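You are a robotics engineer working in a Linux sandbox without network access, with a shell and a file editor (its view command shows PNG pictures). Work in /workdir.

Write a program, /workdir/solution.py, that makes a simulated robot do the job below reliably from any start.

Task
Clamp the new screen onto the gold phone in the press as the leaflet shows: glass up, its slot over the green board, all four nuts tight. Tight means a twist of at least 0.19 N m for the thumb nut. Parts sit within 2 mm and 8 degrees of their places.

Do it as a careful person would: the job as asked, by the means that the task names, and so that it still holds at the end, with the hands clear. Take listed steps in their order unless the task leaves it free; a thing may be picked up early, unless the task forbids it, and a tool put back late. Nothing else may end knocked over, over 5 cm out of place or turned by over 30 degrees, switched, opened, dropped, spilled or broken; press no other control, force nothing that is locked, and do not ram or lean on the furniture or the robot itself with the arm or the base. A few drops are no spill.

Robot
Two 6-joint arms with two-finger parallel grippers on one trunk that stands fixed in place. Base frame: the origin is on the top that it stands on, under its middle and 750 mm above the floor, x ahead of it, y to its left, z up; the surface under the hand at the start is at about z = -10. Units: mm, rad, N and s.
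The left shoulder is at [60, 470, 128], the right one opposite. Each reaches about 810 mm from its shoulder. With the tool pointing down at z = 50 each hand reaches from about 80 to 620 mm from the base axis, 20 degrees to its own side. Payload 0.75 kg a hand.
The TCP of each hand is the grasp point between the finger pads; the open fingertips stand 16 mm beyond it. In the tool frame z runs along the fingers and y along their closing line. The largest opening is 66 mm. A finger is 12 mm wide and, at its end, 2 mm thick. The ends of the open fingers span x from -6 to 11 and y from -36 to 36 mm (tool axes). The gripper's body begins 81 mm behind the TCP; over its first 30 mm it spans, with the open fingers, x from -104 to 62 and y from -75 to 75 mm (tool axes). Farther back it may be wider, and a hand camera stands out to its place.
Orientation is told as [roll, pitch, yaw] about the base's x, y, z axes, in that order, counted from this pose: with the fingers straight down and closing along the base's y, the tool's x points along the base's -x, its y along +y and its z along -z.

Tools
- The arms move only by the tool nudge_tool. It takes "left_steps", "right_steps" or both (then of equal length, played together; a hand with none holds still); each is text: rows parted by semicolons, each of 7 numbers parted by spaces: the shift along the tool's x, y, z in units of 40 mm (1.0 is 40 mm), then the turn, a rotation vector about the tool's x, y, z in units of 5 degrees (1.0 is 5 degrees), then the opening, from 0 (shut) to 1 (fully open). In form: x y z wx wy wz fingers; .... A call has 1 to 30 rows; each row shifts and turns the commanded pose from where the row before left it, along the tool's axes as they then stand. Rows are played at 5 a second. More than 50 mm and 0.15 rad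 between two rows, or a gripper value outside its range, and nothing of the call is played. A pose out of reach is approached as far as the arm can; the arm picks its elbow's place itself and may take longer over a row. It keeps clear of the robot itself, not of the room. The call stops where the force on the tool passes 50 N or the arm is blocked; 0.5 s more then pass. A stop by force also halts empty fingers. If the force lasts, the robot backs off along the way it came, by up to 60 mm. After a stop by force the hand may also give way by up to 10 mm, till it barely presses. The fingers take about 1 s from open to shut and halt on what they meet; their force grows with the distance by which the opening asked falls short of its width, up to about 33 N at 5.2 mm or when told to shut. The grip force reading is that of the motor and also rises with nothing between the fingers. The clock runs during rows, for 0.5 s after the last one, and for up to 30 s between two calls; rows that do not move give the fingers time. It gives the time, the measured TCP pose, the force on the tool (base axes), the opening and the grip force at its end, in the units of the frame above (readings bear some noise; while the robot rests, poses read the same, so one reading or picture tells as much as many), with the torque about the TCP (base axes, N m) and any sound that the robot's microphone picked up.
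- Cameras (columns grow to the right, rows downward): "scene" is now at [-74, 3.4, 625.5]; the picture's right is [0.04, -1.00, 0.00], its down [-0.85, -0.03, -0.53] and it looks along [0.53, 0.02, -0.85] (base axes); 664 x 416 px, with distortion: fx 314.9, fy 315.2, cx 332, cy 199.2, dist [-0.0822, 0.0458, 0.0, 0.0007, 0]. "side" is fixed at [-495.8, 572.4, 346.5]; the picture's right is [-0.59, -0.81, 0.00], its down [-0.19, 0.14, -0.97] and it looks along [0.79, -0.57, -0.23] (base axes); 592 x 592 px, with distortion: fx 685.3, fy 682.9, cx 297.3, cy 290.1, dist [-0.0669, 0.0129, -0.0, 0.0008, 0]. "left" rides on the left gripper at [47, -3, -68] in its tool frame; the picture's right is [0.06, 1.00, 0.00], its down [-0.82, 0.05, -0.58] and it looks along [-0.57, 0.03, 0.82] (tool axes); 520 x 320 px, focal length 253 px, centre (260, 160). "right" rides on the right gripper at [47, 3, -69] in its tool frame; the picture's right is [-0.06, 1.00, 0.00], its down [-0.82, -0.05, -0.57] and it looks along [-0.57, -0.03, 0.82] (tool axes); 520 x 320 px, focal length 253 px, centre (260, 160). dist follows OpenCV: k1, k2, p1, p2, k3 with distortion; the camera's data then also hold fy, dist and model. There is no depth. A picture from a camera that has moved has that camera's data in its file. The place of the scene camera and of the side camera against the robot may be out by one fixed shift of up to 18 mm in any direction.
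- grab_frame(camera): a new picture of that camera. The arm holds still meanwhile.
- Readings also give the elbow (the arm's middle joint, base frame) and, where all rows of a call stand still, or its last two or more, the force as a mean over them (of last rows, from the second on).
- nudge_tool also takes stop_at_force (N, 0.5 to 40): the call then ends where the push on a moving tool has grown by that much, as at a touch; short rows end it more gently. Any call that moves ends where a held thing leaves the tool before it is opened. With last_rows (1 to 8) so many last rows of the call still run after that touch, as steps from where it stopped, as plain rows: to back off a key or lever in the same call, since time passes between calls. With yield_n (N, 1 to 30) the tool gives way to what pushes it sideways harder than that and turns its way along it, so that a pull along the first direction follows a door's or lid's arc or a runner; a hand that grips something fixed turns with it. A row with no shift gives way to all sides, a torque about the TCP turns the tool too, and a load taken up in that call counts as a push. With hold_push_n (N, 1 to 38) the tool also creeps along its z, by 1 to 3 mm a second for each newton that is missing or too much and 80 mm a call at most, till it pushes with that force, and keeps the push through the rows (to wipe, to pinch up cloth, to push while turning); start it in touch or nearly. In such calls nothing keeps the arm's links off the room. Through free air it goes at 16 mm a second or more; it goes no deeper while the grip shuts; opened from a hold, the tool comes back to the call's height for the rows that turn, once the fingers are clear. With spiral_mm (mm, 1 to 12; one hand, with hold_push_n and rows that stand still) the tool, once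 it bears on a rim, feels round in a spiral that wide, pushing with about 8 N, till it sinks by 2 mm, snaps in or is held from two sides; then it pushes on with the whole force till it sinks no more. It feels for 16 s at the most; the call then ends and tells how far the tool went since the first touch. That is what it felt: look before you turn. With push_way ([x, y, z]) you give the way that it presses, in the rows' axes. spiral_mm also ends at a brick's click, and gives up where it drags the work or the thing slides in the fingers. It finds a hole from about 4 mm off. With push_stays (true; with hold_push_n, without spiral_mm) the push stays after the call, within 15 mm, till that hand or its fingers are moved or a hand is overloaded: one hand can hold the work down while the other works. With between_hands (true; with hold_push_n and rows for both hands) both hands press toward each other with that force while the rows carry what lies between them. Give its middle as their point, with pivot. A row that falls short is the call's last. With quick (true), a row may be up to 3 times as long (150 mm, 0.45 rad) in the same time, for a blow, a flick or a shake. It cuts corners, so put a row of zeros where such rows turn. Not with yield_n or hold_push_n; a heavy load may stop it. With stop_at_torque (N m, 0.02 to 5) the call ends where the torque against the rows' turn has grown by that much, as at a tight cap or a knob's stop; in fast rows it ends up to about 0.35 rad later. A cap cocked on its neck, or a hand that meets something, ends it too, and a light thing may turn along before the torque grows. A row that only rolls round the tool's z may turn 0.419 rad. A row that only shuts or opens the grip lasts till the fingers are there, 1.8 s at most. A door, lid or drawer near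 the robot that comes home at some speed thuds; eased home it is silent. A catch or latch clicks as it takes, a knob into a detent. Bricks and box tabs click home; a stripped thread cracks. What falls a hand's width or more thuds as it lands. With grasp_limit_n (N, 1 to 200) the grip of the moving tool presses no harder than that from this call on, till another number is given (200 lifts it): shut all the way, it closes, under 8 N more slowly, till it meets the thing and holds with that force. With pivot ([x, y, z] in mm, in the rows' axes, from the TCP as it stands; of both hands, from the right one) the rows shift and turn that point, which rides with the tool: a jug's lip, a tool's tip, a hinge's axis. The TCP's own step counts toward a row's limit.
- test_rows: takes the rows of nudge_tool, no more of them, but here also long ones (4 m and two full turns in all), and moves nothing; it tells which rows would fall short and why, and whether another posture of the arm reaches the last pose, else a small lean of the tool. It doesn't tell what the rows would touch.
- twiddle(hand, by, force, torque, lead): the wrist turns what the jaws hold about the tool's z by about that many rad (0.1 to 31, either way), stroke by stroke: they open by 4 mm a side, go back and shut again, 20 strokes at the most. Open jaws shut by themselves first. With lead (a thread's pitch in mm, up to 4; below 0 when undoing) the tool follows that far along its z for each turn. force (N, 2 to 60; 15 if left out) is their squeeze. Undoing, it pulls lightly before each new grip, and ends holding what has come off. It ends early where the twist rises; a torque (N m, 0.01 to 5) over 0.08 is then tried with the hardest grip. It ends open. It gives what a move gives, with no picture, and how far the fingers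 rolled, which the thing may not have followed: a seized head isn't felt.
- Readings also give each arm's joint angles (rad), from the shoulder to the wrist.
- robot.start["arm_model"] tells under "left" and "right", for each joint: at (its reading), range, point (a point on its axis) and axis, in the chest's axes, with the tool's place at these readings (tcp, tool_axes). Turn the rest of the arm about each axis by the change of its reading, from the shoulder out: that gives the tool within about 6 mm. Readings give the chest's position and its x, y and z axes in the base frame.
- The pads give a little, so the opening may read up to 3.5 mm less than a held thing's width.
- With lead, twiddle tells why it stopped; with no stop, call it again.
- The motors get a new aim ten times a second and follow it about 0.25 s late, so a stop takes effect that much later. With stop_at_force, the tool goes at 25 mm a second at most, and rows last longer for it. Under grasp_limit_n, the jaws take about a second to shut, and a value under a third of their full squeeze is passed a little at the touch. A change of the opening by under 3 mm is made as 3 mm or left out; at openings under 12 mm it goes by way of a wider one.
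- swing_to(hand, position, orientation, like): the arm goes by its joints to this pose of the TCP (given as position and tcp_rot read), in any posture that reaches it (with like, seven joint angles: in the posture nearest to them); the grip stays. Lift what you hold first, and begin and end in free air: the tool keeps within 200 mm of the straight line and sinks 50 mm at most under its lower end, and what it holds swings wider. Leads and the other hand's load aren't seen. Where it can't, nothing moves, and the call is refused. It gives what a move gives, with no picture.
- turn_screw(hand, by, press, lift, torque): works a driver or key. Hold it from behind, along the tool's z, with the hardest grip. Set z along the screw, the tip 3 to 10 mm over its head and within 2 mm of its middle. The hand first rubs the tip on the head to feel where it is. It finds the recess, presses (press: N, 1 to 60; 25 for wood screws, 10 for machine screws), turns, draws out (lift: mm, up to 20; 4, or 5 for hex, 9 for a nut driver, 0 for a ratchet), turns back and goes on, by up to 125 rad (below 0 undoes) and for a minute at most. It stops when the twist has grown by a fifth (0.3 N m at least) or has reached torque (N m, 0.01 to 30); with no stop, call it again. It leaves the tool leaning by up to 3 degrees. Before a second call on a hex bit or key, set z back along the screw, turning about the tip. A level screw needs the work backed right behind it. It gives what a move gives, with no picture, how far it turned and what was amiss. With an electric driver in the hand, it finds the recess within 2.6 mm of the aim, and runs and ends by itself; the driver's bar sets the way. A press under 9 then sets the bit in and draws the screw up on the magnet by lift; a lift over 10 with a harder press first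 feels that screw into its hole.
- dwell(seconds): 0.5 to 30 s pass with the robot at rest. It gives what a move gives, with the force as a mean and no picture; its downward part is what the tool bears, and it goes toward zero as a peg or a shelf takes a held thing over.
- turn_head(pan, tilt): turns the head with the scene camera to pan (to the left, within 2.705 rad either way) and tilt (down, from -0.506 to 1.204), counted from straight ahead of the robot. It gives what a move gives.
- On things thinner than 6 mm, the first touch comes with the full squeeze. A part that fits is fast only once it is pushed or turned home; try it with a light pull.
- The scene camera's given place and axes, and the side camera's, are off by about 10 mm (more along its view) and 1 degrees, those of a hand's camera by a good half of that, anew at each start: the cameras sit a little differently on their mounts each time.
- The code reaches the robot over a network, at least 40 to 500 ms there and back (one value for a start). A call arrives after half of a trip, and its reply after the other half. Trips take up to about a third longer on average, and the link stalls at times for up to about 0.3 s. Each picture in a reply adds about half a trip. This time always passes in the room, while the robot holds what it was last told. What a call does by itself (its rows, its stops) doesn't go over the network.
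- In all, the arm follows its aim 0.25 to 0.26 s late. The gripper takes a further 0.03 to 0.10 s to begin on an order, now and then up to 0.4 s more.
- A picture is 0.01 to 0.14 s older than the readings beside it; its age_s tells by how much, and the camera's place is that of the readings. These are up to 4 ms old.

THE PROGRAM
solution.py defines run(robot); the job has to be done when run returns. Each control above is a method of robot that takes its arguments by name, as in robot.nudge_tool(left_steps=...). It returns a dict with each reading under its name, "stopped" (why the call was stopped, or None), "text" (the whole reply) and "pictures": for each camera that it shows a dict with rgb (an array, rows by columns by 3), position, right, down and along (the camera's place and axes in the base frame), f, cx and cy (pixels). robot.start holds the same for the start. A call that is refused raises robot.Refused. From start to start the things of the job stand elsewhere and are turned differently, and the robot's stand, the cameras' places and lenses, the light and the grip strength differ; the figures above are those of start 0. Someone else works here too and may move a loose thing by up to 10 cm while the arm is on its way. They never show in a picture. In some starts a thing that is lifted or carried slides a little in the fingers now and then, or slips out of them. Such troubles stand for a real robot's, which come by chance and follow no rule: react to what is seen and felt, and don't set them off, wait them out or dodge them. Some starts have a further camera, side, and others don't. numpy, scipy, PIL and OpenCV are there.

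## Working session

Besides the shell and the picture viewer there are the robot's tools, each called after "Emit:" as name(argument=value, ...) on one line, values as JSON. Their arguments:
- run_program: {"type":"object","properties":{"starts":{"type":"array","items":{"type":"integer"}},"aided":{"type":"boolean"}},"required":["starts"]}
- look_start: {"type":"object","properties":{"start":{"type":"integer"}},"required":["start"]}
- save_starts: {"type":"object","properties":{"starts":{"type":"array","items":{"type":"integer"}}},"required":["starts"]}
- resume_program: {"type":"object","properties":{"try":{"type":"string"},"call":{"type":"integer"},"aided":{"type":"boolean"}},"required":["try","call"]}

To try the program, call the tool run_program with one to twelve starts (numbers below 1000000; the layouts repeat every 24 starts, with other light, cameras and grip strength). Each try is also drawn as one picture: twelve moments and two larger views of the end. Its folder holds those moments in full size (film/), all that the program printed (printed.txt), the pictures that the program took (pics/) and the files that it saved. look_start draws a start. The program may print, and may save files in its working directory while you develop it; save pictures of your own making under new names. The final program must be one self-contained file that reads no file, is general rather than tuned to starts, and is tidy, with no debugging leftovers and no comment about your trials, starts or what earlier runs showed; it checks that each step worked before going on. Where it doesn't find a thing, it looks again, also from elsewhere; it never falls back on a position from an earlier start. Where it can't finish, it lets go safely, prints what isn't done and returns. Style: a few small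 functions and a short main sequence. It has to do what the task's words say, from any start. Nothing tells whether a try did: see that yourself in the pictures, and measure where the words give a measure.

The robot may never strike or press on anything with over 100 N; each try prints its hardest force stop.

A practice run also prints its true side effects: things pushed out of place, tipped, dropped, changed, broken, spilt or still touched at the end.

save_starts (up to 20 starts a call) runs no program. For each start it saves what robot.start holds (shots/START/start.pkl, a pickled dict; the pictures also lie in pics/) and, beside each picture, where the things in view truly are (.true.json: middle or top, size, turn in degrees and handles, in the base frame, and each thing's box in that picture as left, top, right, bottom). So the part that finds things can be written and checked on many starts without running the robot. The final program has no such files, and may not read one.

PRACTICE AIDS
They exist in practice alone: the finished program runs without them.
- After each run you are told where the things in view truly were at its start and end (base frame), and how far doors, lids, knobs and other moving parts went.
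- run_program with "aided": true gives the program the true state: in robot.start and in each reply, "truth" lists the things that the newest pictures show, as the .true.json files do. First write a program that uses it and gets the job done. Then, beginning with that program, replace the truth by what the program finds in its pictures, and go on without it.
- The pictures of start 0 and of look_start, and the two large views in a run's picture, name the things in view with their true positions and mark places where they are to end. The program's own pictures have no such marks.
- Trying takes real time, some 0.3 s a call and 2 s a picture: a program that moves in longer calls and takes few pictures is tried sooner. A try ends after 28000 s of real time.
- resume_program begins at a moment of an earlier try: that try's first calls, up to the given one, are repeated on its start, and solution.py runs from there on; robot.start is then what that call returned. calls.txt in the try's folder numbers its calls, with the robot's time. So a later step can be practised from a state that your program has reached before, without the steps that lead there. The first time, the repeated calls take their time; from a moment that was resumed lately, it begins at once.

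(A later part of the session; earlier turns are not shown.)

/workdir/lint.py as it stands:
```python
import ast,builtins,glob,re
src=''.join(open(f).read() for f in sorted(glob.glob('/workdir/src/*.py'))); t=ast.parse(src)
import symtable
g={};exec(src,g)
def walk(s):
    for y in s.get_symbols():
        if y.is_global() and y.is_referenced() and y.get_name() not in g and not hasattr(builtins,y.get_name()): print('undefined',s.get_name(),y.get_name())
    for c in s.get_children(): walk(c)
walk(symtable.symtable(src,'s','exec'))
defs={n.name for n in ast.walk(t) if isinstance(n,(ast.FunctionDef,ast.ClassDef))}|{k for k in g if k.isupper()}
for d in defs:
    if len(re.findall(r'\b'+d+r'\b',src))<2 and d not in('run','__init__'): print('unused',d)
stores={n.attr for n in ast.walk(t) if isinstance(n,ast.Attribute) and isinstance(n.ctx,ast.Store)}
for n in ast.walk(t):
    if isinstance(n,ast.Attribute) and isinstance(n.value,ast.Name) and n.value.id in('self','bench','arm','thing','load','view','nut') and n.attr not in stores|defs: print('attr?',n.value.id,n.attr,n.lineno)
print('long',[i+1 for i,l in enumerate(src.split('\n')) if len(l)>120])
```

Emit:
run_program(starts=[123,139,12], aided=true)

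```text
start 123: the program ran to its end; ended at 1189 s after 896 calls; force stops 0; side effects: none; picture: runs/070_start123/film.png
truly, at the start (base frame, mm): press base middle [229.0, 64.0, 30.0], turned 1.0 degrees; brass peg middle [393.0, 203.0, 12.0], turned 178.0 degrees; brass peg middle [238.0, 329.0, 12.0], turned 163.0 degrees; brass peg middle [342.0, 203.0, 12.0], turned -86.0 degrees; brass peg middle [408.0, 243.0, 12.0], turned 33.0 degrees; brass peg middle [449.0, 234.0, 12.0], turned 170.0 degrees; brass peg middle [396.0, -215.0, 12.0], turned -163.0 degrees; gold phone middle [128.0, -81.0, -1.0], turned 50.0 degrees; new screen middle [268.0, -210.0, 7.0], turned 25.0 degrees; blue rubber pad middle [161.0, -328.0, -2.0], turned -170.0 degrees; pressure plate middle [448.0, -315.0, 0.0], turned 41.0 degrees; red clamp bar middle [304.0, -66.0, 0.0], turned -92.0 degrees; red clamp bar middle [452.0, -101.0, 0.0], turned -3.0 degrees; yellow washer middle [408.0, 342.0, -2.0], turned 131.0 degrees; yellow washer middle [229.0, 373.0, -2.0], turned -78.0 degrees; yellow washer middle [306.0, 290.0, -2.0], turned 50.0 degrees
truly, at the end (base frame, mm): press base middle [230.0, 63.0, 30.0], turned 1.0 degrees; brass peg middle [297.0, 65.0, 16.0], turned 136.0 degrees; brass peg middle [163.0, 62.0, 16.0], turned 137.0 degrees; brass peg middle [181.0, 97.0, 16.0], turned -46.0 degrees; brass peg middle [280.0, 29.0, 16.0], turned -74.0 degrees; brass peg middle [182.0, 27.0, 16.0], turned 166.0 degrees; brass peg middle [278.0, 100.0, 16.0], turned -134.0 degrees; gold phone middle [230.0, 64.0, 15.0], turned -179.0 degrees; new screen middle [231.0, 64.0, 20.0], turned -178.0 degrees; blue rubber pad middle [232.0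, 65.0, 24.0], turned 2.0 degrees; pressure plate middle [232.0, 64.0, 32.0], turned 2.0 degrees; red clamp bar middle [261.0, 64.0, 42.0], turned 1.0 degrees; red clamp bar middle [200.0, 62.0, 42.0], turned 1.0 degrees; yellow washer middle [408.0, 342.0, -2.0], turned 131.0 degrees; yellow washer middle [229.0, 373.0, -2.0], turned -78.0 degrees; yellow washer middle [306.0, 290.0, -2.0], turned 50.0 degrees
DROP 596 pad [95 -6] z23 t46
616 the fingers do not get round the pad.
end: fitted 12 call 896 t 1140 cpu 143 pa1.5

start 139: the program ran to its end; ended at 1790 s after 1111 calls; force stops 0; side effects: none; picture: runs/070_start139/film.png
truly, at the start (base frame, mm): press base middle [247.0, 2.0, 24.0], turned -94.0 degrees; brass peg middle [423.0, 55.0, 8.0], turned 52.0 degrees; brass peg middle [425.0, 178.0, 8.0], turned 13.0 degrees; brass peg middle [331.0, 181.0, 8.0], turned 154.0 degrees; brass peg middle [376.0, 177.0, 8.0], turned -152.0 degrees; brass peg middle [145.0, 179.0, 8.0], turned 105.0 degrees; brass peg middle [375.0, 375.0, 8.0], turned 34.0 degrees; gold phone middle [45.0, -121.0, -5.0], turned -6.0 degrees; new screen middle [360.0, -276.0, 3.0], turned 22.0 degrees; blue rubber pad middle [554.0, -306.0, -6.0], turned 51.0 degrees; pressure plate middle [407.0, -454.0, -4.0], turned -68.0 degrees; red clamp bar middle [450.0, -49.0, -4.0], turned -175.0 degrees; red clamp bar middle [87.0, -331.0, -4.0], turned 69.0 degrees; yellow washer middle [132.0, 28.0, -6.0], turned -29.0 degrees; yellow washer middle [391.0, -30.0, -6.0], turned 137.0 degrees; yellow washer middle [423.0, 261.0, -6.0], turned -167.0 degrees
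truly, at the end (base frame, mm): press base middle [248.0, 3.0, 24.0], turned -93.0 degrees; brass peg middle [279.0, -46.0, 12.0], turned 141.0 degrees; brass peg middle [252.0, 66.0, 12.0], turned -134.0 degrees; brass peg middle [244.0, -61.0, 12.0], turned 137.0 degrees; brass peg middle [284.0, 47.0, 12.0], turned -106.0 degrees; brass peg middle [-82.0, 170.0, -3.0], turned -24.0 degrees; brass peg middle [213.0, -17.0, 10.0], turned -142.0 degrees; gold phone middle [222.0, -136.0, -5.0], turned 172.0 degrees; new screen middle [360.0, -276.0, 3.0], turned 22.0 degrees; blue rubber pad middle [554.0, -306.0, -6.0], turned 51.0 degrees; pressure plate middle [407.0, -454.0, -4.0], turned -68.0 degrees; red clamp bar middle [457.0, -49.0, -4.0], turned 177.0 degrees; red clamp bar middle [87.0, -331.0, -4.0], turned 69.0 degrees; yellow washer middle [132.0, 28.0, -6.0], turned -29.0 degrees; yellow washer middle [391.0, -30.0, -6.0], turned 137.0 degrees; yellow washer middle [423.0, 261.0, -6.0], turned -167.0 degrees
   !! stopped 438  row 15 (right hand): the held thing left the tool; the commanded pose is now th
EJECT 438 6 -> 1  push<new<move<carry [(76, 41, 19, 91), (-60, 28, 19, 90), (20, 173, 6, 90)]
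438 the right arm was stopped: stopped in row 15 (right hand): the held thing left the tool; the commanded pose is now the measured one.
  STOCK 447 6 -> 1
645 no grasp takes a peg to its place.
end: fitted 4 call 1111 t 1433 cpu 296

start 12: the program ran to its end; ended at 1303 s after 742 calls; force stops 0; side effects: none; picture: runs/070_start12/film.png
truly, at the start (base frame, mm): press base middle [254.0, -18.0, 31.0], turned -90.0 degrees; brass peg middle [302.0, 374.0, 12.0], turned -161.0 degrees; brass peg middle [323.0, 211.0, 12.0], turned -137.0 degrees; brass peg middle [112.0, 212.0, 12.0], turned 175.0 degrees; brass peg middle [269.0, 341.0, 12.0], turned 164.0 degrees; brass peg middle [312.0, 93.0, 12.0], turned 161.0 degrees; brass peg middle [144.0, 16.0, 12.0], turned 93.0 degrees; gold phone middle [65.0, -163.0, -3.0], turned -126.0 degrees; new screen middle [236.0, -192.0, 5.0], turned -9.0 degrees; blue rubber pad middle [326.0, -425.0, -4.0], turned 86.0 degrees; pressure plate middle [516.0, -262.0, -2.0], turned -56.0 degrees; red clamp bar middle [413.0, -24.0, -2.0], turned -106.0 degrees; red clamp bar middle [380.0, -216.0, -2.0], turned 6.0 degrees; yellow washer middle [386.0, 153.0, -4.0], turned -165.0 degrees; yellow washer middle [93.0, -35.0, -4.0], turned -74.0 degrees; yellow washer middle [331.0, 137.0, -4.0], turned -38.0 degrees
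truly, at the end (base frame, mm): press base middle [254.0, -18.0, 31.0], turned -90.0 degrees; brass peg middle [293.0, -71.0, 16.0], turned 35.0 degrees; brass peg middle [255.0, 56.0, 16.0], turned -153.0 degrees; brass peg middle [293.0, 35.0, 16.0], turned -170.0 degrees; brass peg middle [216.0, 36.0, 16.0], turned 88.0 degrees; brass peg middle [216.0, -71.0, 16.0], turned 9.0 degrees; brass peg middle [254.0, -91.0, 16.0], turned 62.0 degrees; gold phone middle [254.0, -18.0, 15.0], turned -90.0 degrees; new screen middle [254.0, -17.0, 20.0], turned -90.0 degrees; blue rubber pad middle [255.0, -18.0, 25.0], turned 90.0 degrees; pressure plate middle [254.0, -19.0, 33.0], turned 90.0 degrees; red clamp bar middle [254.0, 15.0, 47.0], turned -90.0 degrees; red clamp bar middle [254.0, -51.0, 44.0], turned -90.0 degrees; yellow washer middle [386.0, 153.0, -4.0], turned -165.0 degrees; yellow washer middle [93.0, -35.0, -4.0], turned -74.0 degrees; yellow washer middle [331.0, 137.0, -4.0], turned -38.0 degrees
305 the peg does not go in.
DROP 536 pad [-96   2] z35 t30
end: fitted 12 call 742 t 1129 cpu 115 pl1.5
```

```bash
cd /workdir && wc -l src/*.py && cat mk dev && python lint.py 2>&1 | tail -5; ls runs | tail -8
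```

```text
  613 src/a_core.py
   78 src/b_find.py
   98 src/c_calib.py
  392 src/d_world.py
  125 src/e_plan.py
  315 src/f_act.py
  192 src/g_nuts.py
   86 src/h_job.py
 1899 total
#!/bin/bash
# ./mk [extra files]: solution.py = src/*.py + extra
cd /workdir; cat src/*.py "$@" > solution.py; python -c "import ast;ast.parse(open('solution.py').read())" && wc -l solution.py
#!/bin/bash
# ./dev "stop=3,verbose=2" [extra.py]: solution.py with the development harness
cd /workdir; sed "s|^#CFG|CFG.update($1)|" x_dev.py > /tmp/x_dev.py; ./mk /tmp/x_dev.py $2
undefined top turn
undefined top kind
undefined top size
undefined top self
long []
069_start139
069_start15
069_start6
069_start9
069_start96
070_start12
070_start123
070_start139
```

```bash
cd /workdir && cat src/h_job.py && cat x_dev.py
```

```text
# ---------------------------------------------------------------- the job

def free_seats(bench, part):
    """The poses on the press that are open to a part; the screen's slot goes over the phone's board."""
    if part == "screen":
        return np.array([raised(dict(bench.fitted)["phone"], 8 * bench.scale)])
    return np.array([variant for seat in bench.vacant(part) for variant in variants(part, seat)])


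def install(bench):
    """Takes the next part to the press, by way of a free place on the table if no single grasp will do."""
    for _ in range(12):
        if not bench.missing("peg") and bench.missing("bar") == COUNTS["bar"]:
            bench.take_stock("peg")  # the pegs sit loosely, and any touch may have thrown one out
        part = bench.next_part()
        seats = free_seats(bench, part)
        goals = bench.press.frame @ seats
        move = next_move(bench, bench.find(part), goals)
        if not pick(bench, move):
            continue
        if move.goals is goals:
            return fit_in(bench, seats)
        if not set_down(bench, move.goals):
            break
    raise Trouble("the %s cannot be brought to the press" % part)


def let_go(bench):
    """Lays down what a hand holds, and takes both hands clear of the work."""
    if bench.load:
        bench.load.arm.grip(0)
        bench.load.arm.note(bench.robot.dwell(seconds=1.5))  # empty fingers need time to shut
        bench.fall = at_height(bench.load.frame, bench.table)[:3, 3] if bench.load.arm.width < 3 else None
    if bench.load and bench.fall is None:
        kind = "toppled peg" if bench.load.part == "peg" and bench.load.grip[2, 2] < 0.8 else bench.load.part
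        any(set_down(bench, variants(spot.part, spot.upright())) for spot in free_spots(bench, kind))
    bench.load = None
    if bench.active:
        bench.active.grip(bench.active.width + 12)
        bench.active.move(above(bench, bench.active, bench.active.hand))
    let_up(bench)


def advance(bench):
    """Does the next step; after a mishap it looks over the press anew and tries again."""
    for bench.setbacks in range(12):
        try:
            if bench.setbacks:
                let_go(bench)
                bench.take_stock("peg" if bench.missing("bar") == COUNTS["bar"] else "nut")
            return install(bench) if bench.next_part() else turn_next_nut(bench)
        except (Trouble, bench.robot.Refused) as trouble:
            print("Setback: %s." % trouble)
    raise Trouble("a step failed again and again")


def clamp(bench):
    for _ in range(90):
        advance(bench)
        if len(bench.tight) == COUNTS["nut"]:
            let_go(bench)
            return bench.take_stock("peg")
    raise Trouble("the work keeps coming undone")


def report(bench):
    left = ["a %s is not in its place" % part for part in filter(bench.missing, SEATS)]
    left += ["the nuts are not all tight"] * (len(bench.tight) < COUNTS["nut"])
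    print("Not done: %s." % "; ".join(left) if left else "The screen is clamped and all four nuts are tight.")


def run(robot):
    try:
        bench = Bench(robot)
    except (Trouble, robot.Refused) as trouble:
        return print("Nothing is done, since %s." % trouble)
    try:
        clamp(bench)
    except (Trouble, robot.Refused) as trouble:
        print("Stopping, since %s." % trouble)
    with suppress(Trouble, robot.Refused):
        let_go(bench)
        bench.use(None)
    report(bench)


import pickle, time, os, sys, traceback
np.set_printoptions(suppress=True,precision=1,linewidth=170)
CFG=dict(limit=7000,stop=99,resume=None,verbose=1,surveyonly=0)
#CFG
TR=open('trace.txt','w'); _print=print; CALLS=[]
def print(*a,quiet=False):
    _print(*a,file=TR,flush=True)
    if not quiet: _print(*([G['robot'].n] if str(a[0]).startswith('Setback') else []),*[str(x).replace('Setback: ','') for x in a])
LOG=[]; T0=time.time(); G={}
def true_pegs():
    T=G['truth']; P=[t for t in T if 'press base' in t['name']]
    if not P or 'bench' not in G: return None
    F=level((*P[0]['centre'][:2],P[0]['foot_top_z'][0]),np.radians(P[0]['yaw'])); k=G['bench'].scale
    L=[(*apply(inv(F),t['centre']),t['tilt']) for t in T if 'peg' in t['name']]
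    return [p for p in L if p[3]<12 and p[2]<23*k+7 and min(norm(np.array(p[:2])-np.array(h)*k) for h in HOLES)<4.5],L,P[0]
def watch(n):
    o=true_pegs()
    if o is None: return
    if len(o[0])<G.get('npeg',0):
        f=sys._getframe(2); names=[]
        while f and len(names)<6: names.append(f.f_code.co_name); f=f.f_back
        out=[p for p in o[1] if p not in o[0]]
        print('EJECT',n,G.get('npeg'),'->',len(o[0]),G.get('phase',''),'<'.join(names[2:]),[tuple(int(x) for x in p) for p in out if p[3]>12 or norm(p[:2])<90][:3],quiet=len(o[1])==6 and not any(p[3]>12 for p in out))
    G['npeg']=len(o[0])
class Proxy:
    def __init__(s,r,start=None): s.r=r; s.n=0; s.start=start or r.start; s.Refused=r.Refused
    def __getattr__(s,k):
        def f(**a):
            if time.time()-T0>CFG['limit']: print('TIME LIMIT'); raise Halt
            s.n+=1; o=getattr(s.r,k)(**a); G.update(clock=o['clock'],reply=o) if o.get('clock') else 0; CALLS.append((s.n,k,a,{x:y for x,y in o.items() if x not in('pictures','truth')}))
            if o.get('stopped'): print('   !! stopped',s.n,o['stopped'][10:90])
            for l in o['text'].split('\n'):
                if l.startswith('heard') or 'out of reach' in l and k!='test_rows': print('   !! note',s.n,l[-75:],quiet='heard' not in l and 'body' not in l)
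            if o.get('truth'): G['truth']=o['truth']; watch(s.n)
            return o
        return f
def err(a,b): return np.r_[(a-b)[:3,3],twist(a@inv(b))[3:]*57.3]
def wrap(owner,name,after=None,before=None):
    old=owner[name] if isinstance(owner,dict) else getattr(owner,name)
    def new(*a,**k):
        if before: before(*a,**k)
        o=old(*a,**k)
        if after: after(o,*a,**k)
        return o
    owner.__setitem__(name,new) if isinstance(owner,dict) else setattr(owner,name,new)
def V(*a):
    print('     ',G['robot'].n,*a,quiet=True)
def _look(v,arm,*a):
    G['views']=G.get('views',0)+1
    v.rec=dict(n=G['robot'].n,arm=arm.name,pic=dict(G['pic'],rgb=cv2.imencode('.jpg',np.uint8(G['pic']['rgb']),[1,97])[1]),hand=arm.hand,mount=arm.mount,width=arm.width,by=sys._getframe(2+(sys._getframe(2).f_code.co_name=='view_of')).f_code.co_name,fits=[]); LOG.append(v.rec)
wrap(Arm,'snap',lambda o,arm:G.update(pic=o)); wrap(Arm,'look',_look)
def _push(o,arm,*t,**k):
    G.setdefault('moves',[]).append(dict(n=G['robot'].n,arm=arm.name,j0=G['j0'],l0=G['l0'],goal=arm.posture(t[-1]),j=arm.joints,lead=o,err=err(arm.hand,t[-1]),by=sys._getframe(2).f_code.co_name))
    V(sys._getframe(2).f_code.co_name,'z%.1f'%(t[-1][2,3]-G['bench'].table) if 'bench' in G else '',err(arm.hand,t[-1]),'F',np.array(G['reply'][arm.name+'_wrist_force']))
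wrap(Arm,'push',_push,lambda arm,*t,**k:G.update(j0=arm.joints,l0=arm.lead))
wrap(Arm,'trim',lambda o,arm,p,s:V('trim',s,'moved',(apply(arm.hand,p)-G['m0'])[:2]),lambda arm,p,s:G.update(m0=apply(arm.hand,p)))
wrap(Arm,'grip',lambda o,arm,*a,**k:V('grip',arm.width,G['reply'][arm.name+'_grasp_force']))
def _refit(o,t,view,*a):
    by=sys._getframe(2).f_code.co_name
    if sys._getframe(3).f_code.co_name not in('merit','update') and t.kind!='leaflet':
        if t.kind!='press': G['last']=t
        V('refit',t.kind,'%.2f'%o,err(t.frame,G['f0']),'z%.1f'%(t.frame[2,3]-G['bench'].table)); view.rec['fits'].append((t.kind,t.frame,o))
wrap(Thing,'refit',_refit,lambda t,*a:G.update(f0=t.frame))
def _lfit(o,l,view,*a): G.setdefault('lf',[]).append(o[1])
def _llook(o,l):
    G['lf']=G.get('lf') or [9]
    V('load',' '.join('%.2f'%x for x in G['lf']),l.grip[:3,3],'pitch %.1f'%np.degrees(np.arctan2(l.grip[0,2],l.grip[2,2]))); o.rec['fits'].append((l.thing.part,l.frame,max(G['lf'])))
    if l.__dict__.setdefault('g0',l.grip) is not l.grip and norm((l.g0-l.grip)[:3,3])>2 or max(G['lf'])<=.6: print('   slid?',G['robot'].n,l.part,(l.grip-l.g0)[:3,3],'%.2f'%max(G['lf']),quiet=True)
    l.g0=l.grip; G['lf']=[]
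wrap(Load,'fit',_lfit); wrap(Load,'look',_llook)
wrap(globals(),'next_move',lambda m,b,t,g:print('  ',G['robot'].n,m.thing.kind,m.thing.frame[:2,3].round(),'q%.2f'%m.thing.quality,m.arm.name,m.style[0],m.style[1][:3,3],'cost %.1f'%m.cost,'' if m.goals is g else 'RELAY %s'%m.goals[0][:2,3],quiet=m.goals is g))
def _tr(s,*a):
    f=sys._getframe(1).f_code.co_name
    if f not in('solve','sight_press'): print('   TROUBLE',G['robot'].n,f,quiet=True)
Trouble.__init__=_tr
def dump(b):
    return dict(n=b.robot.n,start={k:v for k,v in b.robot.start.items() if k!='pictures'},arms=[{k:v for k,v in vars(a).items() if k not in('robot','reply')} for a in b.arms],active=b.active and b.arms.index(b.active),holder=b.holder and b.arms.index(b.holder),
        press=b.press.frame,seen=[(t.kind,t.frame,t.quality) for t in b.seen],rest={k:v for k,v in vars(b).items() if k not in('robot','arms','active','press','seen','load','holder','leaflet','doubted','cradle','fitted','tight')}|dict(fitted=[(k,s.copy()) for k,s in b.fitted]),leaflet=b.leaflet.frame,cradle=[c.frame for c in b.cradle])
def restore(S,robot):
    b=Bench.__new__(Bench); b.tight=[]; b.setbacks=b.play=b.rounds=0; b.doubted=[]; b.snags=[]; b.load=b.holder=b.fall=None; vars(b).update(S['rest']); b.fitted=list(b.fitted); b.robot=robot; b.arms=[]
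    for d in S['arms']:
        a=Arm.__new__(Arm); vars(a).update(d); a.robot=robot; b.arms.append(a)
    b.active=None if S['active'] is None else b.arms[S['active']]; b.press=Thing('press',b.scale,S['press']); b.press.shape=b.assembly; b.cradle=[Thing('cradle',b.scale,F) for F in S.get('cradle',[])]; b.seen=[]; b.leaflet=Thing('leaflet',b.scale,S['leaflet'])
    if S.get('holder') is not None: b.holder=b.arms[S['holder']]
    for k,F,q in S['seen']:
        t=Thing(k,b.scale,F); t.quality=q; t.surveyed=True; b.seen.append(t)
    return b
STATES=[]
class Halt(Exception): pass
def _inst(b):
    G['bench']=b; part=next(filter(b.missing,SEATS),'nuts')
    STATES.append(dump(b))
    if len(b.fitted)>=CFG['stop']: raise Halt
    print('step',len(b.fitted),part,'call',b.robot.n,'t %.0f'%(time.time()-T0),quiet=True)
wrap(globals(),'install',None,_inst); wrap(globals(),'turn_next_nut',None,_inst)
def _conf(o,b,part,seat):
    e=inv(b.press.frame@level(seat[:3,3]))@G['last'].frame; G.setdefault('conf',[]).extend(['%s%.1f'%(part[:2],norm(e[:2,3]))]*int(norm(e[:2,3])>1.2)); V('CONFIRM',part,e[:3,3])
wrap(globals(),'confirm',_conf); wrap(Bench,'miss',lambda o,b,v,part,*a:sys._getframe(2).f_code.co_name in('centre','release_centred') and V(sys._getframe(2).f_code.co_name,'MISS',part,o))
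wrap(Arm,'turn',lambda o,arm,*a,**k:V('turn','%.2f'%a[0],'roll %.2f'%arm.joints[5],'T',arm.torque,'w',arm.width,'z%.1f'%(arm.hand[2,3]-G['bench'].table),arm.hand[:2,3]))
wrap(Arm,'swivel',lambda o,arm,p,a:V('swivel','%.2f'%a,'roll %.2f'%arm.joints[5],'T',arm.torque,'w',arm.width,'z%.1f'%(arm.hand[2,3]-G['bench'].table),apply(arm.hand,p)[:2]))
wrap(Spanner,'tighten',lambda o,s,*a:(V('TIGHT',o,s.seat[:2,3],'%.1f'%-s.angle_to(SNUG_HEIGHT),'yaw %.1f'%np.degrees(bearing(G['bench'].press.frame[:,0]))),o and G.setdefault('conf',[]).append('T%.0f:%.0f'%(-s.angle_to(SNUG_HEIGHT),100*s.arm.torque-10))))
wrap(globals(),'hold_down',lambda o,b,arm,n:V('HOLD',arm.name,arm.hand[:3,3],arm.hand[:3,2],arm.support,'t %.0f'%(time.time()-T0),G.get('clock')))
wrap(Bench,'survey',lambda o,b:print('survey',b.robot.n,'s %.3f'%b.scale,b.press.frame[:3,3],b.corner[:2,3].round(),'%.1f'%np.degrees(bearing(b.corner[:,0])),' '.join('%s%.2f'%(t.kind[:3],t.quality) for t in b.loose() if t.quality<.8),len(b.loose()),quiet=True),lambda b:G.update(bench=b))
wrap(Bench,'take_stock',lambda o,b,p:len(b.fitted)!=G['nf'] and print('  STOCK',b.robot.n,G['nf'],'->',len(b.fitted)),lambda b,p:G.update(nf=len(b.fitted)))
_run=run
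def run(robot):
    G['robot']=robot=Proxy(robot)
    try:
        if CFG['resume']:
            S=[s for s in pickle.load(open(CFG['resume'][0],'rb'))['states'] if s['n']==CFG['resume'][1]][0]
            robot.n=S['n']; robot.start=S['start']; G['bench']=b=restore(S,robot)
            exec(CFG.get('fix',''))
            globals()['Bench']=lambda r:b
        _run(robot)
    except Halt: pass
    except Exception: print(traceback.format_exc()[-330:]); print(traceback.format_exc(),quiet=True)
    print('end: fitted',len(G['bench'].fitted) if 'bench' in G else None,'call',robot.n,'t %.0f cpu %.0f'%(time.time()-T0,time.process_time()),' '.join(G.get('conf',[])))
    pickle.dump(dict(log=LOG,calls=CALLS,states=STATES,moves=G.get('moves'),scale=G['bench'].scale if 'bench' in G else 1),open('log.pkl','wb'))
```

```bash
cd /workdir && cat src/d_world.py
```

```text
# ---------------------------------------------------------------- the bench

SEATS = {"peg": [level((x, y, DECK - 9)) for x, y in HOLES],
         **{part: [level((0, 0, DECK + height))] for part, height in STACK.items()},
         "bar": [level((x, 0, DECK + 28.6), pi / 2) for x in (31, -31)],
         "washer": [level((x, y, DECK + 38.8)) for x, y in STUDS],
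         "nut": [level((x, y, DECK + 53)) for x, y in STUDS]}
COUNTS = {"phone": 1, "screen": 1, "pad": 1, "bar": 2, "tray": 1, "plate": 1, "nut": 4, "peg": 6, "washer": 4}
LEANS = [pose((0, 0, 7 * steep), np.multiply(turn, steep))
         for steep in (1, 2) for turn in ((0.2, 0, 0), (-0.2, 0, 0), (0, 0.12, 0), (0, -0.12, 0))]
CRADLE = np.array([[(-51, -23.5, 0), (51, 23.5, 1)], [(-40, -20, 0), (-34, 20, 11)], [(34, -20, 0), (40, 20, 11)]])
LEAST = {"peg": 0.7, "toppled peg": 0.25}
SWEEP = {"right": [(390, -430, 0), (190, -570, -0.6), (230, -450, 0), (390, -250, 0), (230, -250, 0),
                   (30, -200, -0.4), (60, -200, 1.5), (110, -50, 0), (250, -50, 0), (390, -50, 0)],
         "left": [(390, 310, 0), (230, 310, 0), (70, 300, -0.3), (60, 250, -1.5), (110, 130, 0),
                  (250, 130, 0), (390, 130, 0)]}
OUTSKIRTS = {"right": [], "left": [(250, 620, 0.5), (390, 490, 0)]}


def aslant(frame):
    return norm(frame[:2, 2]) > 0.05


class Thing:
    """A thing's pose, and the doubt about it."""

    def __init__(self, kind, scale, frame):
        self.kind, self.scale, self.frame, self.quality, self.surveyed = kind, scale, frame, 1, False
        self.part, self.shape, self.body = kind.split()[-1], scaled(kind, scale), body(kind) * scale
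        self.forget()

    def forget(self):
        if self.kind in SLABS and aslant(self.frame):
            self.doubt = spread(5, 5, 6, 0.1, 0.07, 0.06)
        else:
            self.frame = level(self.frame[:3, 3], 0 if self.kind in ROUNDS else bearing(self.frame[:, 0]))
            height, slant = {"peg": (4, 0.003), "toppled peg": (2.5, 0.08)}.get(self.kind, (1.5, 0.003))
            self.doubt = spread(4, 4, height, 0.003, slant, 0.06)

    def refit(self, view, slop):
        """Moves the pose to where a view shows the thing, if it does; gives the share of edges met."""
        doubt = self.doubt + spread(0.3, 0.3, 0.3, 0.002, 0.002, 0.003)
        frame, share, doubt = view.fit(self.shape, self.frame, doubt, slop)
        if share < 0.55:
            return 0
        self.frame, self.doubt = frame, doubt
        return share

    def rate(self, view, slop):
        """Refits the thing, and tells how well the view bears it out."""
        return self.refit(view, slop) * contrast(view, self.shape, self.frame)

    def refind(self, view):
        """Looks for the thing at its place, and then around it; tells whether it is there."""
        for slop in (4, 10):
            if self.rate(view, slop) > 0.3:
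                return True
            self.forget()
        return False

    def shown(self, view):
        return (view.read(view.free, view.pixels(self.points())) > 0.99).mean()

    def points(self):
        return apply(self.frame, self.body)

    def top(self):
        return self.points()[:, 2].max()

    def upright(self):
        """The pose of the part itself, which is the thing's own unless it has toppled."""
        return self.frame if self.kind == self.part else self.frame @ sized(TOPPLED, self.scale)

    def solid(self, margin=0):
        low, high = (self.body.min(0) - margin) * (1, 1, 0), self.body.max(0) + margin
        return solid(self.frame, low, high, high[0] if self.kind in ROUNDS else 0)

    def overlaps(self, other):
        """Whether two sightings claim the same place; a peg may well be on top of a washer."""
        if {self.part, other.part} == {"peg", "washer"}:
            return False
        middle = np.array([(*self.frame[:2, 3], other.frame[2, 3])])
        return gaps(middle, [other.solid()])[0] < (10 if self.part == other.part == "peg" else 4)


def solid(frame, low, high, rounding=0.0):
    """An obstacle: a box between two corners in a frame, its upright edges rounded."""
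    half = np.subtract(high, low) / 2 - (rounding, rounding, 0)
    return inv(frame @ pose(np.add(low, high) / 2)), half, rounding


def post(frame, x, y, radius, height):
    return solid(frame, (x - radius, y - radius, 0), (x + radius, y + radius, height), radius)


def gaps(points, solids):
    """How near a cloud of points comes to each of these obstacles."""
    frames, halves, roundings = (np.array(column) for column in zip(*solids))
    x, y, z = np.moveaxis(abs(frames[:, :3, :3] @ points.T + frames[:, :3, 3:]) - halves[..., None], 1, 0)
    return np.maximum(np.hypot(np.maximum(x, 0), np.maximum(y, 0)) - roundings[:, None], z).min(1)


class Bench:
    """The robot, and what it knows of the press and of the loose things around it."""

    def __init__(self, robot):
        self.robot, self.arms = robot, [Arm(robot, "right"), Arm(robot, "left")]
        for arm in self.arms:
            park(arm, -5)
            measure_mount(arm)
        fit = calibrate(robot, self.arms)
        self.scale, self.table, self.press = fit.scale, fit.press[2, 3], Thing("press", fit.scale, fit.press)
        self.active = self.holder = self.load = self.fall = None
        self.seen, self.fitted, self.cradle, self.doubted, self.snags, self.tight = [], [], [], [], [], []
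        self.setbacks = self.play = self.rounds = 0
        self.press.shape = self.assembly
        self.leaflet, self.corner = self.find_leaflet(), self.find_corner(self.arms[0])

    def find_leaflet(self):
        view = scene_view(self.robot)
        frame = view.fit(self.press.shape, self.press.frame,
                         spread(10, 10, 14, 0.015, 0.015, 0.015), 25, view.camera)[0]
        view.camera = self.press.frame @ inv(frame) @ view.camera
        for guess in likely_poses(view, "leaflet", self.scale, self.floor, 12, 3):
            leaflet = Thing("leaflet", self.scale, guess)
            if leaflet.refit(view, 12):
                return leaflet
        raise Trouble("the leaflet is not in view")

    def find_corner(self, arm):
        """The table's far right corner, where two walls meet."""
        arm.move(level((300, -380, self.table + 230), -0.5))
        view, shape = arm.look(), scaled("corner", 1)
        x, y, yaws = block(range(560, 900, 12), range(-950, -450, 12), np.linspace(-0.3, 0.3, 25)).T
        guess = view.match(shape, np.array([0, 0, 2000]), np.c_[x, y, self.floor(x, y)], yaws, 12)[0][0]
        return view.fit(shape, guess, spread(10, 10, 0.1, 0.001, 0.001, 0.05), 15)[0]

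    def assembly(self, eye):
        """The edges that an eye in the press's frame sees of it, and of the bars and washers on it."""
        rows = scaled("press", self.scale)(eye)
        for thing in (Thing(kind, self.scale, seat) for kind, seat in self.fitted):
            rows = rows[~hidden(rows[:, :3], thing.points(), eye)]
            if thing.kind in ("bar", "washer"):
                colour, count = (RED, 50) if thing.kind == "bar" else (YELLOW, 14)
                rows = np.vstack([rows, edges(silhouette(thing.points(), eye), colour, count)])
        return rows

    def view_of(self, arm, point, height, swing=0.0):
        """Looks at a point with an empty hand, from about this far above it."""
        self.use(arm)
        arm.opening = FULL_OPENING
        arm.travel(arm.viewpoint(point, height, 20 + 0.15 * height, swing), self.table + CLEAR - 15)
        return arm.look()

    def see_press(self, view):
        """Takes the press's pose from a view, if it shows it near where it was."""
        return self.press.refit(view, 5)

    def follow_press(self, view):
        """Takes the press's pose from a view after a hand has worked on it."""
        self.press.forget()
        self.press.refit(view, 12)

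    def find_press(self):
        """Looks for the press from above, in case it has been moved; gives the view that shows it."""
        old = self.press.frame
        arm = min((arm for arm in self.arms if not (self.load and self.load.arm is arm)),
                  key=lambda arm: norm(arm.outward(old)))
        shifts = block(range(-130, 131, 5), range(-130, 131, 5), np.linspace(-0.8, 0.8, 27))
        places, yaws = old[:3, 3] + shifts * (1, 1, 0), bearing(old[:, 0]) + shifts[:, 2]
        for swing in (0, 0.8, -0.8):
            view = self.view_of(arm, old[:3, 3], 200, swing)
            guesses = [old, *distinct(view.match(self.assembly, apply(inv(old), view.eye), places, yaws, 4), 4)]
            self.press.forget()
            frames = [view.fit(self.assembly, guess, self.press.doubt, 5)[0] for guess in guesses]
            self.press.frame = max(frames, key=lambda frame: contrast(view, self.assembly, frame))
            if self.see_press(view) > 0.6:
                return view
        self.press.frame = old
        raise Trouble("the press was not found again")

    def miss(self, view, part, seat, play=0.3):
        """The way to a seat from the part that a view shows on it, about this much higher or lower."""
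        thing = Thing(part, self.scale, self.press.frame @ seat)
        thing.doubt[2, 2] = play ** 2
        if not thing.refit(view, 5):
            return np.full(3, np.inf)
        return (self.press.frame @ seat - thing.frame)[:3, 3]

    def seated(self, view, part, seat):
        return norm(self.miss(view, part, seat, 0.3 if part == "peg" else 1.4)) < 4

    def present(self, view, part, seat):
        """Whether a seat has its peg or nut. Of one that was put there, the colour of its top is proof enough."""
        top = ring(0, 0, 34, 3.5) if part == "peg" else ring(0, 0, 13, 9)
        top = apply(self.press.frame @ seat, self.scale * top)
        taller = self.studs() + [thing.points() for thing in self.placed() if thing.kind in ("bar", "washer", "nut")]
        shown = view.read(view.without(taller * (part == "peg")).free, view.pixels(top)) > 0.99
        deck = apply(self.press.frame, self.scale * oblong(165, 105, DECK))
        gold, grey = (view.read(view.log, view.pixels(points)) @ GOLD for points in (top, deck))
        golden = np.mean(gold[shown] > np.median(grey) + 0.15) if shown.sum() > 7 else part == "peg"
        likely = golden > 0.8 if part == "peg" else golden < 0.6
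        return self.seated(view, part, seat) or self.taken(part, seat) and likely and not self.missing("phone")

    def take_stock(self, part):
        """Looks at the press anew, and counts its pegs or nuts unless a stray slab covers them."""
        view = self.find_press()
        if self.next_part() in SLABS:
            self.update(view)
            if any(map(self.astray, self.find(self.next_part()))):
                return
        seats = [seat for kind, seat in self.fitted if kind == part] + self.vacant(part)
        found = [(part, seat) for seat in seats if self.present(view, part, seat)]
        self.fitted = sorted(found + [entry for entry in self.fitted if entry[0] != part],
                             key=lambda entry: entry[1][2, 3])
        self.update(view)

    def use(self, arm):
        """Clears the table's middle of the other arm."""
        if self.active not in (None, arm):
            park(self.active, self.table)
        self.active = arm

    def placed(self):
        return [Thing(kind, self.scale, self.press.frame @ seat) for kind, seat in self.fitted]

    def taken(self, part, seat):
        return any(kind == part and apart(seat, other) < 1 for kind, other in self.fitted)

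    def vacant(self, part):
        seats = (sized(seat, self.scale) for seat in SEATS[part])
        return [seat for seat in seats if not self.taken(part, seat)]

    def missing(self, part):
        return COUNTS[part] - sum(kind == part for kind, _ in self.fitted)

    def next_part(self):
        return next(filter(self.missing, SEATS), None)

    def astray(self, thing):
        """Whether a part has to be laid out anew: a toppled peg, or a slab that may lie on top of the pegs."""
        return thing.kind != thing.part or (thing.kind in SLABS and thing.top() > self.table + 34 * self.scale)

    def loose(self, wanted=None):
        """The best sightings that agree with each other and with the number of parts in the kit."""
        chosen = []
        for part in COUNTS:
            rivals = [thing for thing in self.seen if thing.part == part]
            room = len(chosen) + self.missing(part)
            for thing in sorted(rivals, key=lambda rival: -rival.quality):
                if len(chosen) < room and not any(map(thing.overlaps, chosen)):
                    chosen.append(thing)
        return [thing for thing in chosen if wanted in (None, thing.part)]

    def studs(self):
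        """The studs' upper ends, which stand taller than the pegs."""
        return [apply(self.press.frame, self.scale * np.vstack([ring(x, y, z, 4) for z in (DECK + 27, STUD_TOP)]))
                for x, y in STUDS]

    def own_body(self):
        """The robot's mast and the feet of its arms."""
        table = level((0, 0, self.table))
        found = [post(table, 0, 0, 64, 15), post(table, 0, 0, 50, 105), post(table, 0, 0, 32, 600)]
        for y in (-470, 470):
            found += [solid(np.eye(4), (-167, y - 110, -30), (167, y + 110, 0)),
                      post(np.eye(4), 60, y, 100, 18), post(np.eye(4), 60, y, 70, 160)]
        return found

    def fixtures(self):
        size = self.scale
        walls = [solid(self.corner, (-900, -300, 0), (0, 20, 700)), solid(self.corner, (-15, 0, 0), (300, 1500, 700))]
        leaflet = solid(self.leaflet.frame @ SLOPE, (0, -222 * size, -150), (330, 222 * size, 3))
        studs = [post(self.press.frame, x * size, y * size, 4.3, STUD_TOP * size) for x, y in STUDS]
        cradle = [solid(thing.frame, *size * corners) for thing in self.cradle for corners in CRADLE]
        return [leaflet, self.press.solid(), *studs, *walls, *cradle, *self.own_body()]

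    def room(self, points):
        return gaps(points, self.fixtures()).min()

    def solids(self, without=None):
        """All obstacles. A nut that only rests on its stud gets a wide berth; fingers may brush the stack."""
        placed = [thing.solid(6 * (thing.kind == "nut") - 2 * (thing.kind in STACK)) for thing in self.placed()
                  if thing.kind not in STACK or self.missing("peg")]
        return self.fixtures() + placed + self.snags + [thing.solid() for thing in self.loose() if thing is not without]

    def floor(self, x, y):
        """The height of the table, the screen's cradle, the press or its stack at these places."""
        heights = np.full(x.shape, self.table)
        for thing in [*self.cradle, self.press] + [thing for thing in self.placed() if thing.kind in STACK]:
            local = apply(inv(thing.frame), np.stack([x, y, heights], -1))
            heights[(abs(local) < thing.body.max(0))[..., :2].all(-1)] = thing.top()
        return heights

    def merit(self, view, thing):
        """How far to trust a sighting.

        The other slabs have the plate's outline, but less red in their faces. Much looks like a
        toppled peg from aside, or on other ground than wood.
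        """
        quality = thing.rate(view, 5 if thing.kind in SLABS else 2)
        if thing.kind == "plate":
            face = view.read(view.log, view.pixels(apply(thing.frame, oblong(70, 25, 10))))
            quality *= np.percentile(face[:, 0], 70) > np.median(view.log[view.free > 0, 0]) - 0.3
        if thing.kind == "toppled peg":
            warmth = view.log @ (1, 0, -1, 0)
            around = view.read(warmth, view.pixels(apply(thing.frame, oblong(50, 28, 0, 14))))
            on_wood = np.mean(around > np.percentile(warmth[view.free > 0], 75) - 0.3)
            quality -= 0.25 * (1 - on_wood) * (not thing.overlaps(self.press))
            quality -= 0.25 * apart(thing.frame, view.camera) / view.eye[2]
        return quality * (self.room(thing.points().mean(0)[None]) > 0)

    def sightings(self, view, kind):
        lift = SLABS["cradle"][2] * (kind == "screen" and not self.cradle)
        taken = [thing for thing in self.placed() if thing.kind in kind]
        guesses = likely_poses(view, kind, self.scale, lambda x, y: self.floor(x, y) + lift,
                               *((5, 3) if kind in SLABS else (2, 8)))
        if kind == "toppled peg":
            guesses += [guess @ level((1, 0, 0), pi) for guess in guesses]
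        if kind in STACK and guesses and self.merit(view, Thing(kind, self.scale, guesses[0])) < 0.8:
            guesses += [guesses[0] @ lean for lean in LEANS]
        lost = kind in SLABS and kind == self.next_part() and self.fall is not None
        if lost:
            guesses += leaning_poses(view, kind, self.scale, self.fall + (0, 0, 25))
        for guess in guesses:
            thing = Thing(kind, self.scale, guess)
            quality = self.merit(view, thing) - 0.1 * aslant(guess)
            least = 0.6 if aslant(guess) and not lost else LEAST.get(kind, 0.35)
            if quality > least and not any(map(thing.overlaps, taken)):
                doubts = sum(old.kind == kind and thing.overlaps(old) for old in self.doubted)
                thing.quality = quality - doubts * (0.3 if kind == "peg" else 0.1)
                yield thing

    def update(self, view):
        """Takes in what a view shows of the loose things, and drops those that are gone."""
        self.leaflet.forget()
        self.leaflet.refit(view, 15)
        view = view.without([self.leaflet.points(), *self.studs()])
        for kind in [part for part in COUNTS if self.missing(part)] + ["toppled peg"] * bool(self.missing("peg")):
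            fresh = list(self.sightings(view, kind))
            for thing in [thing for thing in self.seen if thing.kind == kind]:
                again = max((new for new in fresh if apart(thing.frame, new.frame) < 12),
                            key=lambda new: new.quality, default=None)
                fresh = [new for new in fresh if apart(thing.frame, new.frame) >= 12]
                plain = thing.shown(view) > 0.9 and apart(thing.frame, view.camera) < 0.7 * view.eye[2]
                if again and again.quality > thing.quality - 0.1:
                    thing.frame, thing.doubt, thing.quality = again.frame, again.doubt, again.quality
                elif plain and not again and Thing(kind, self.scale, thing.frame).rate(view, 4) < 0.3:
                    self.seen.remove(thing)
            self.seen += fresh

    def doubt(self, thing):
        """Drops a sighting that led nowhere; others at its place count for less from now on."""
        self.seen = [other for other in self.seen if other is not thing]
        self.doubted.append(thing)

    def take(self, thing):
        self.seen, self.snags, self.fall = [other for other in self.seen if not other.overlaps(thing)], [], None

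    def survey(self):
        """Looks over the whole table, from those stations that are clear of the walls."""
        self.seen = []
        for arm in self.arms:
            self.use(arm)
            arm.grip(FULL_OPENING)
            for x, y, yaw in OUTSKIRTS[arm.name] * (self.setbacks > 1 and self.next_part() == "peg") + SWEEP[arm.name]:
                station = arm.within_reach(level((x, y, self.table + 210), yaw) @ pose(turn=(0, 0.15, 0)))
                if self.room(apply(station, GRIPPER)) > 5:
                    arm.travel(station, self.table + CLEAR)
                    self.update(arm.look())
        for thing in self.loose():
            thing.surveyed = True
            if thing.kind == "screen" and not self.cradle:
                self.cradle = [Thing("cradle", self.scale, at_height(thing.frame, self.table))]

    def find(self, part):
        """The loose parts of a kind. A poor sighting counts only if the whole table offers no better one."""
        def trusted():
            return [thing for thing in self.loose(part) if thing.quality > 0.75 - 0.15 * aslant(thing.frame)
                    or thing.surveyed]

        for swing in (0, 0.9, -0.9):
            if not trusted() and self.fall is not None:
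                station = self.active.viewpoint(self.fall, 200, 50, swing)
                if self.active.reaches(station) and self.room(apply(station, GRIPPER)) > 20:
                    self.update(self.view_of(self.active, self.fall, 200, swing))
        if not trusted():
            self.survey()
        if not trusted():
            raise Trouble("no loose %s is in view" % part)
        return trusted()
```

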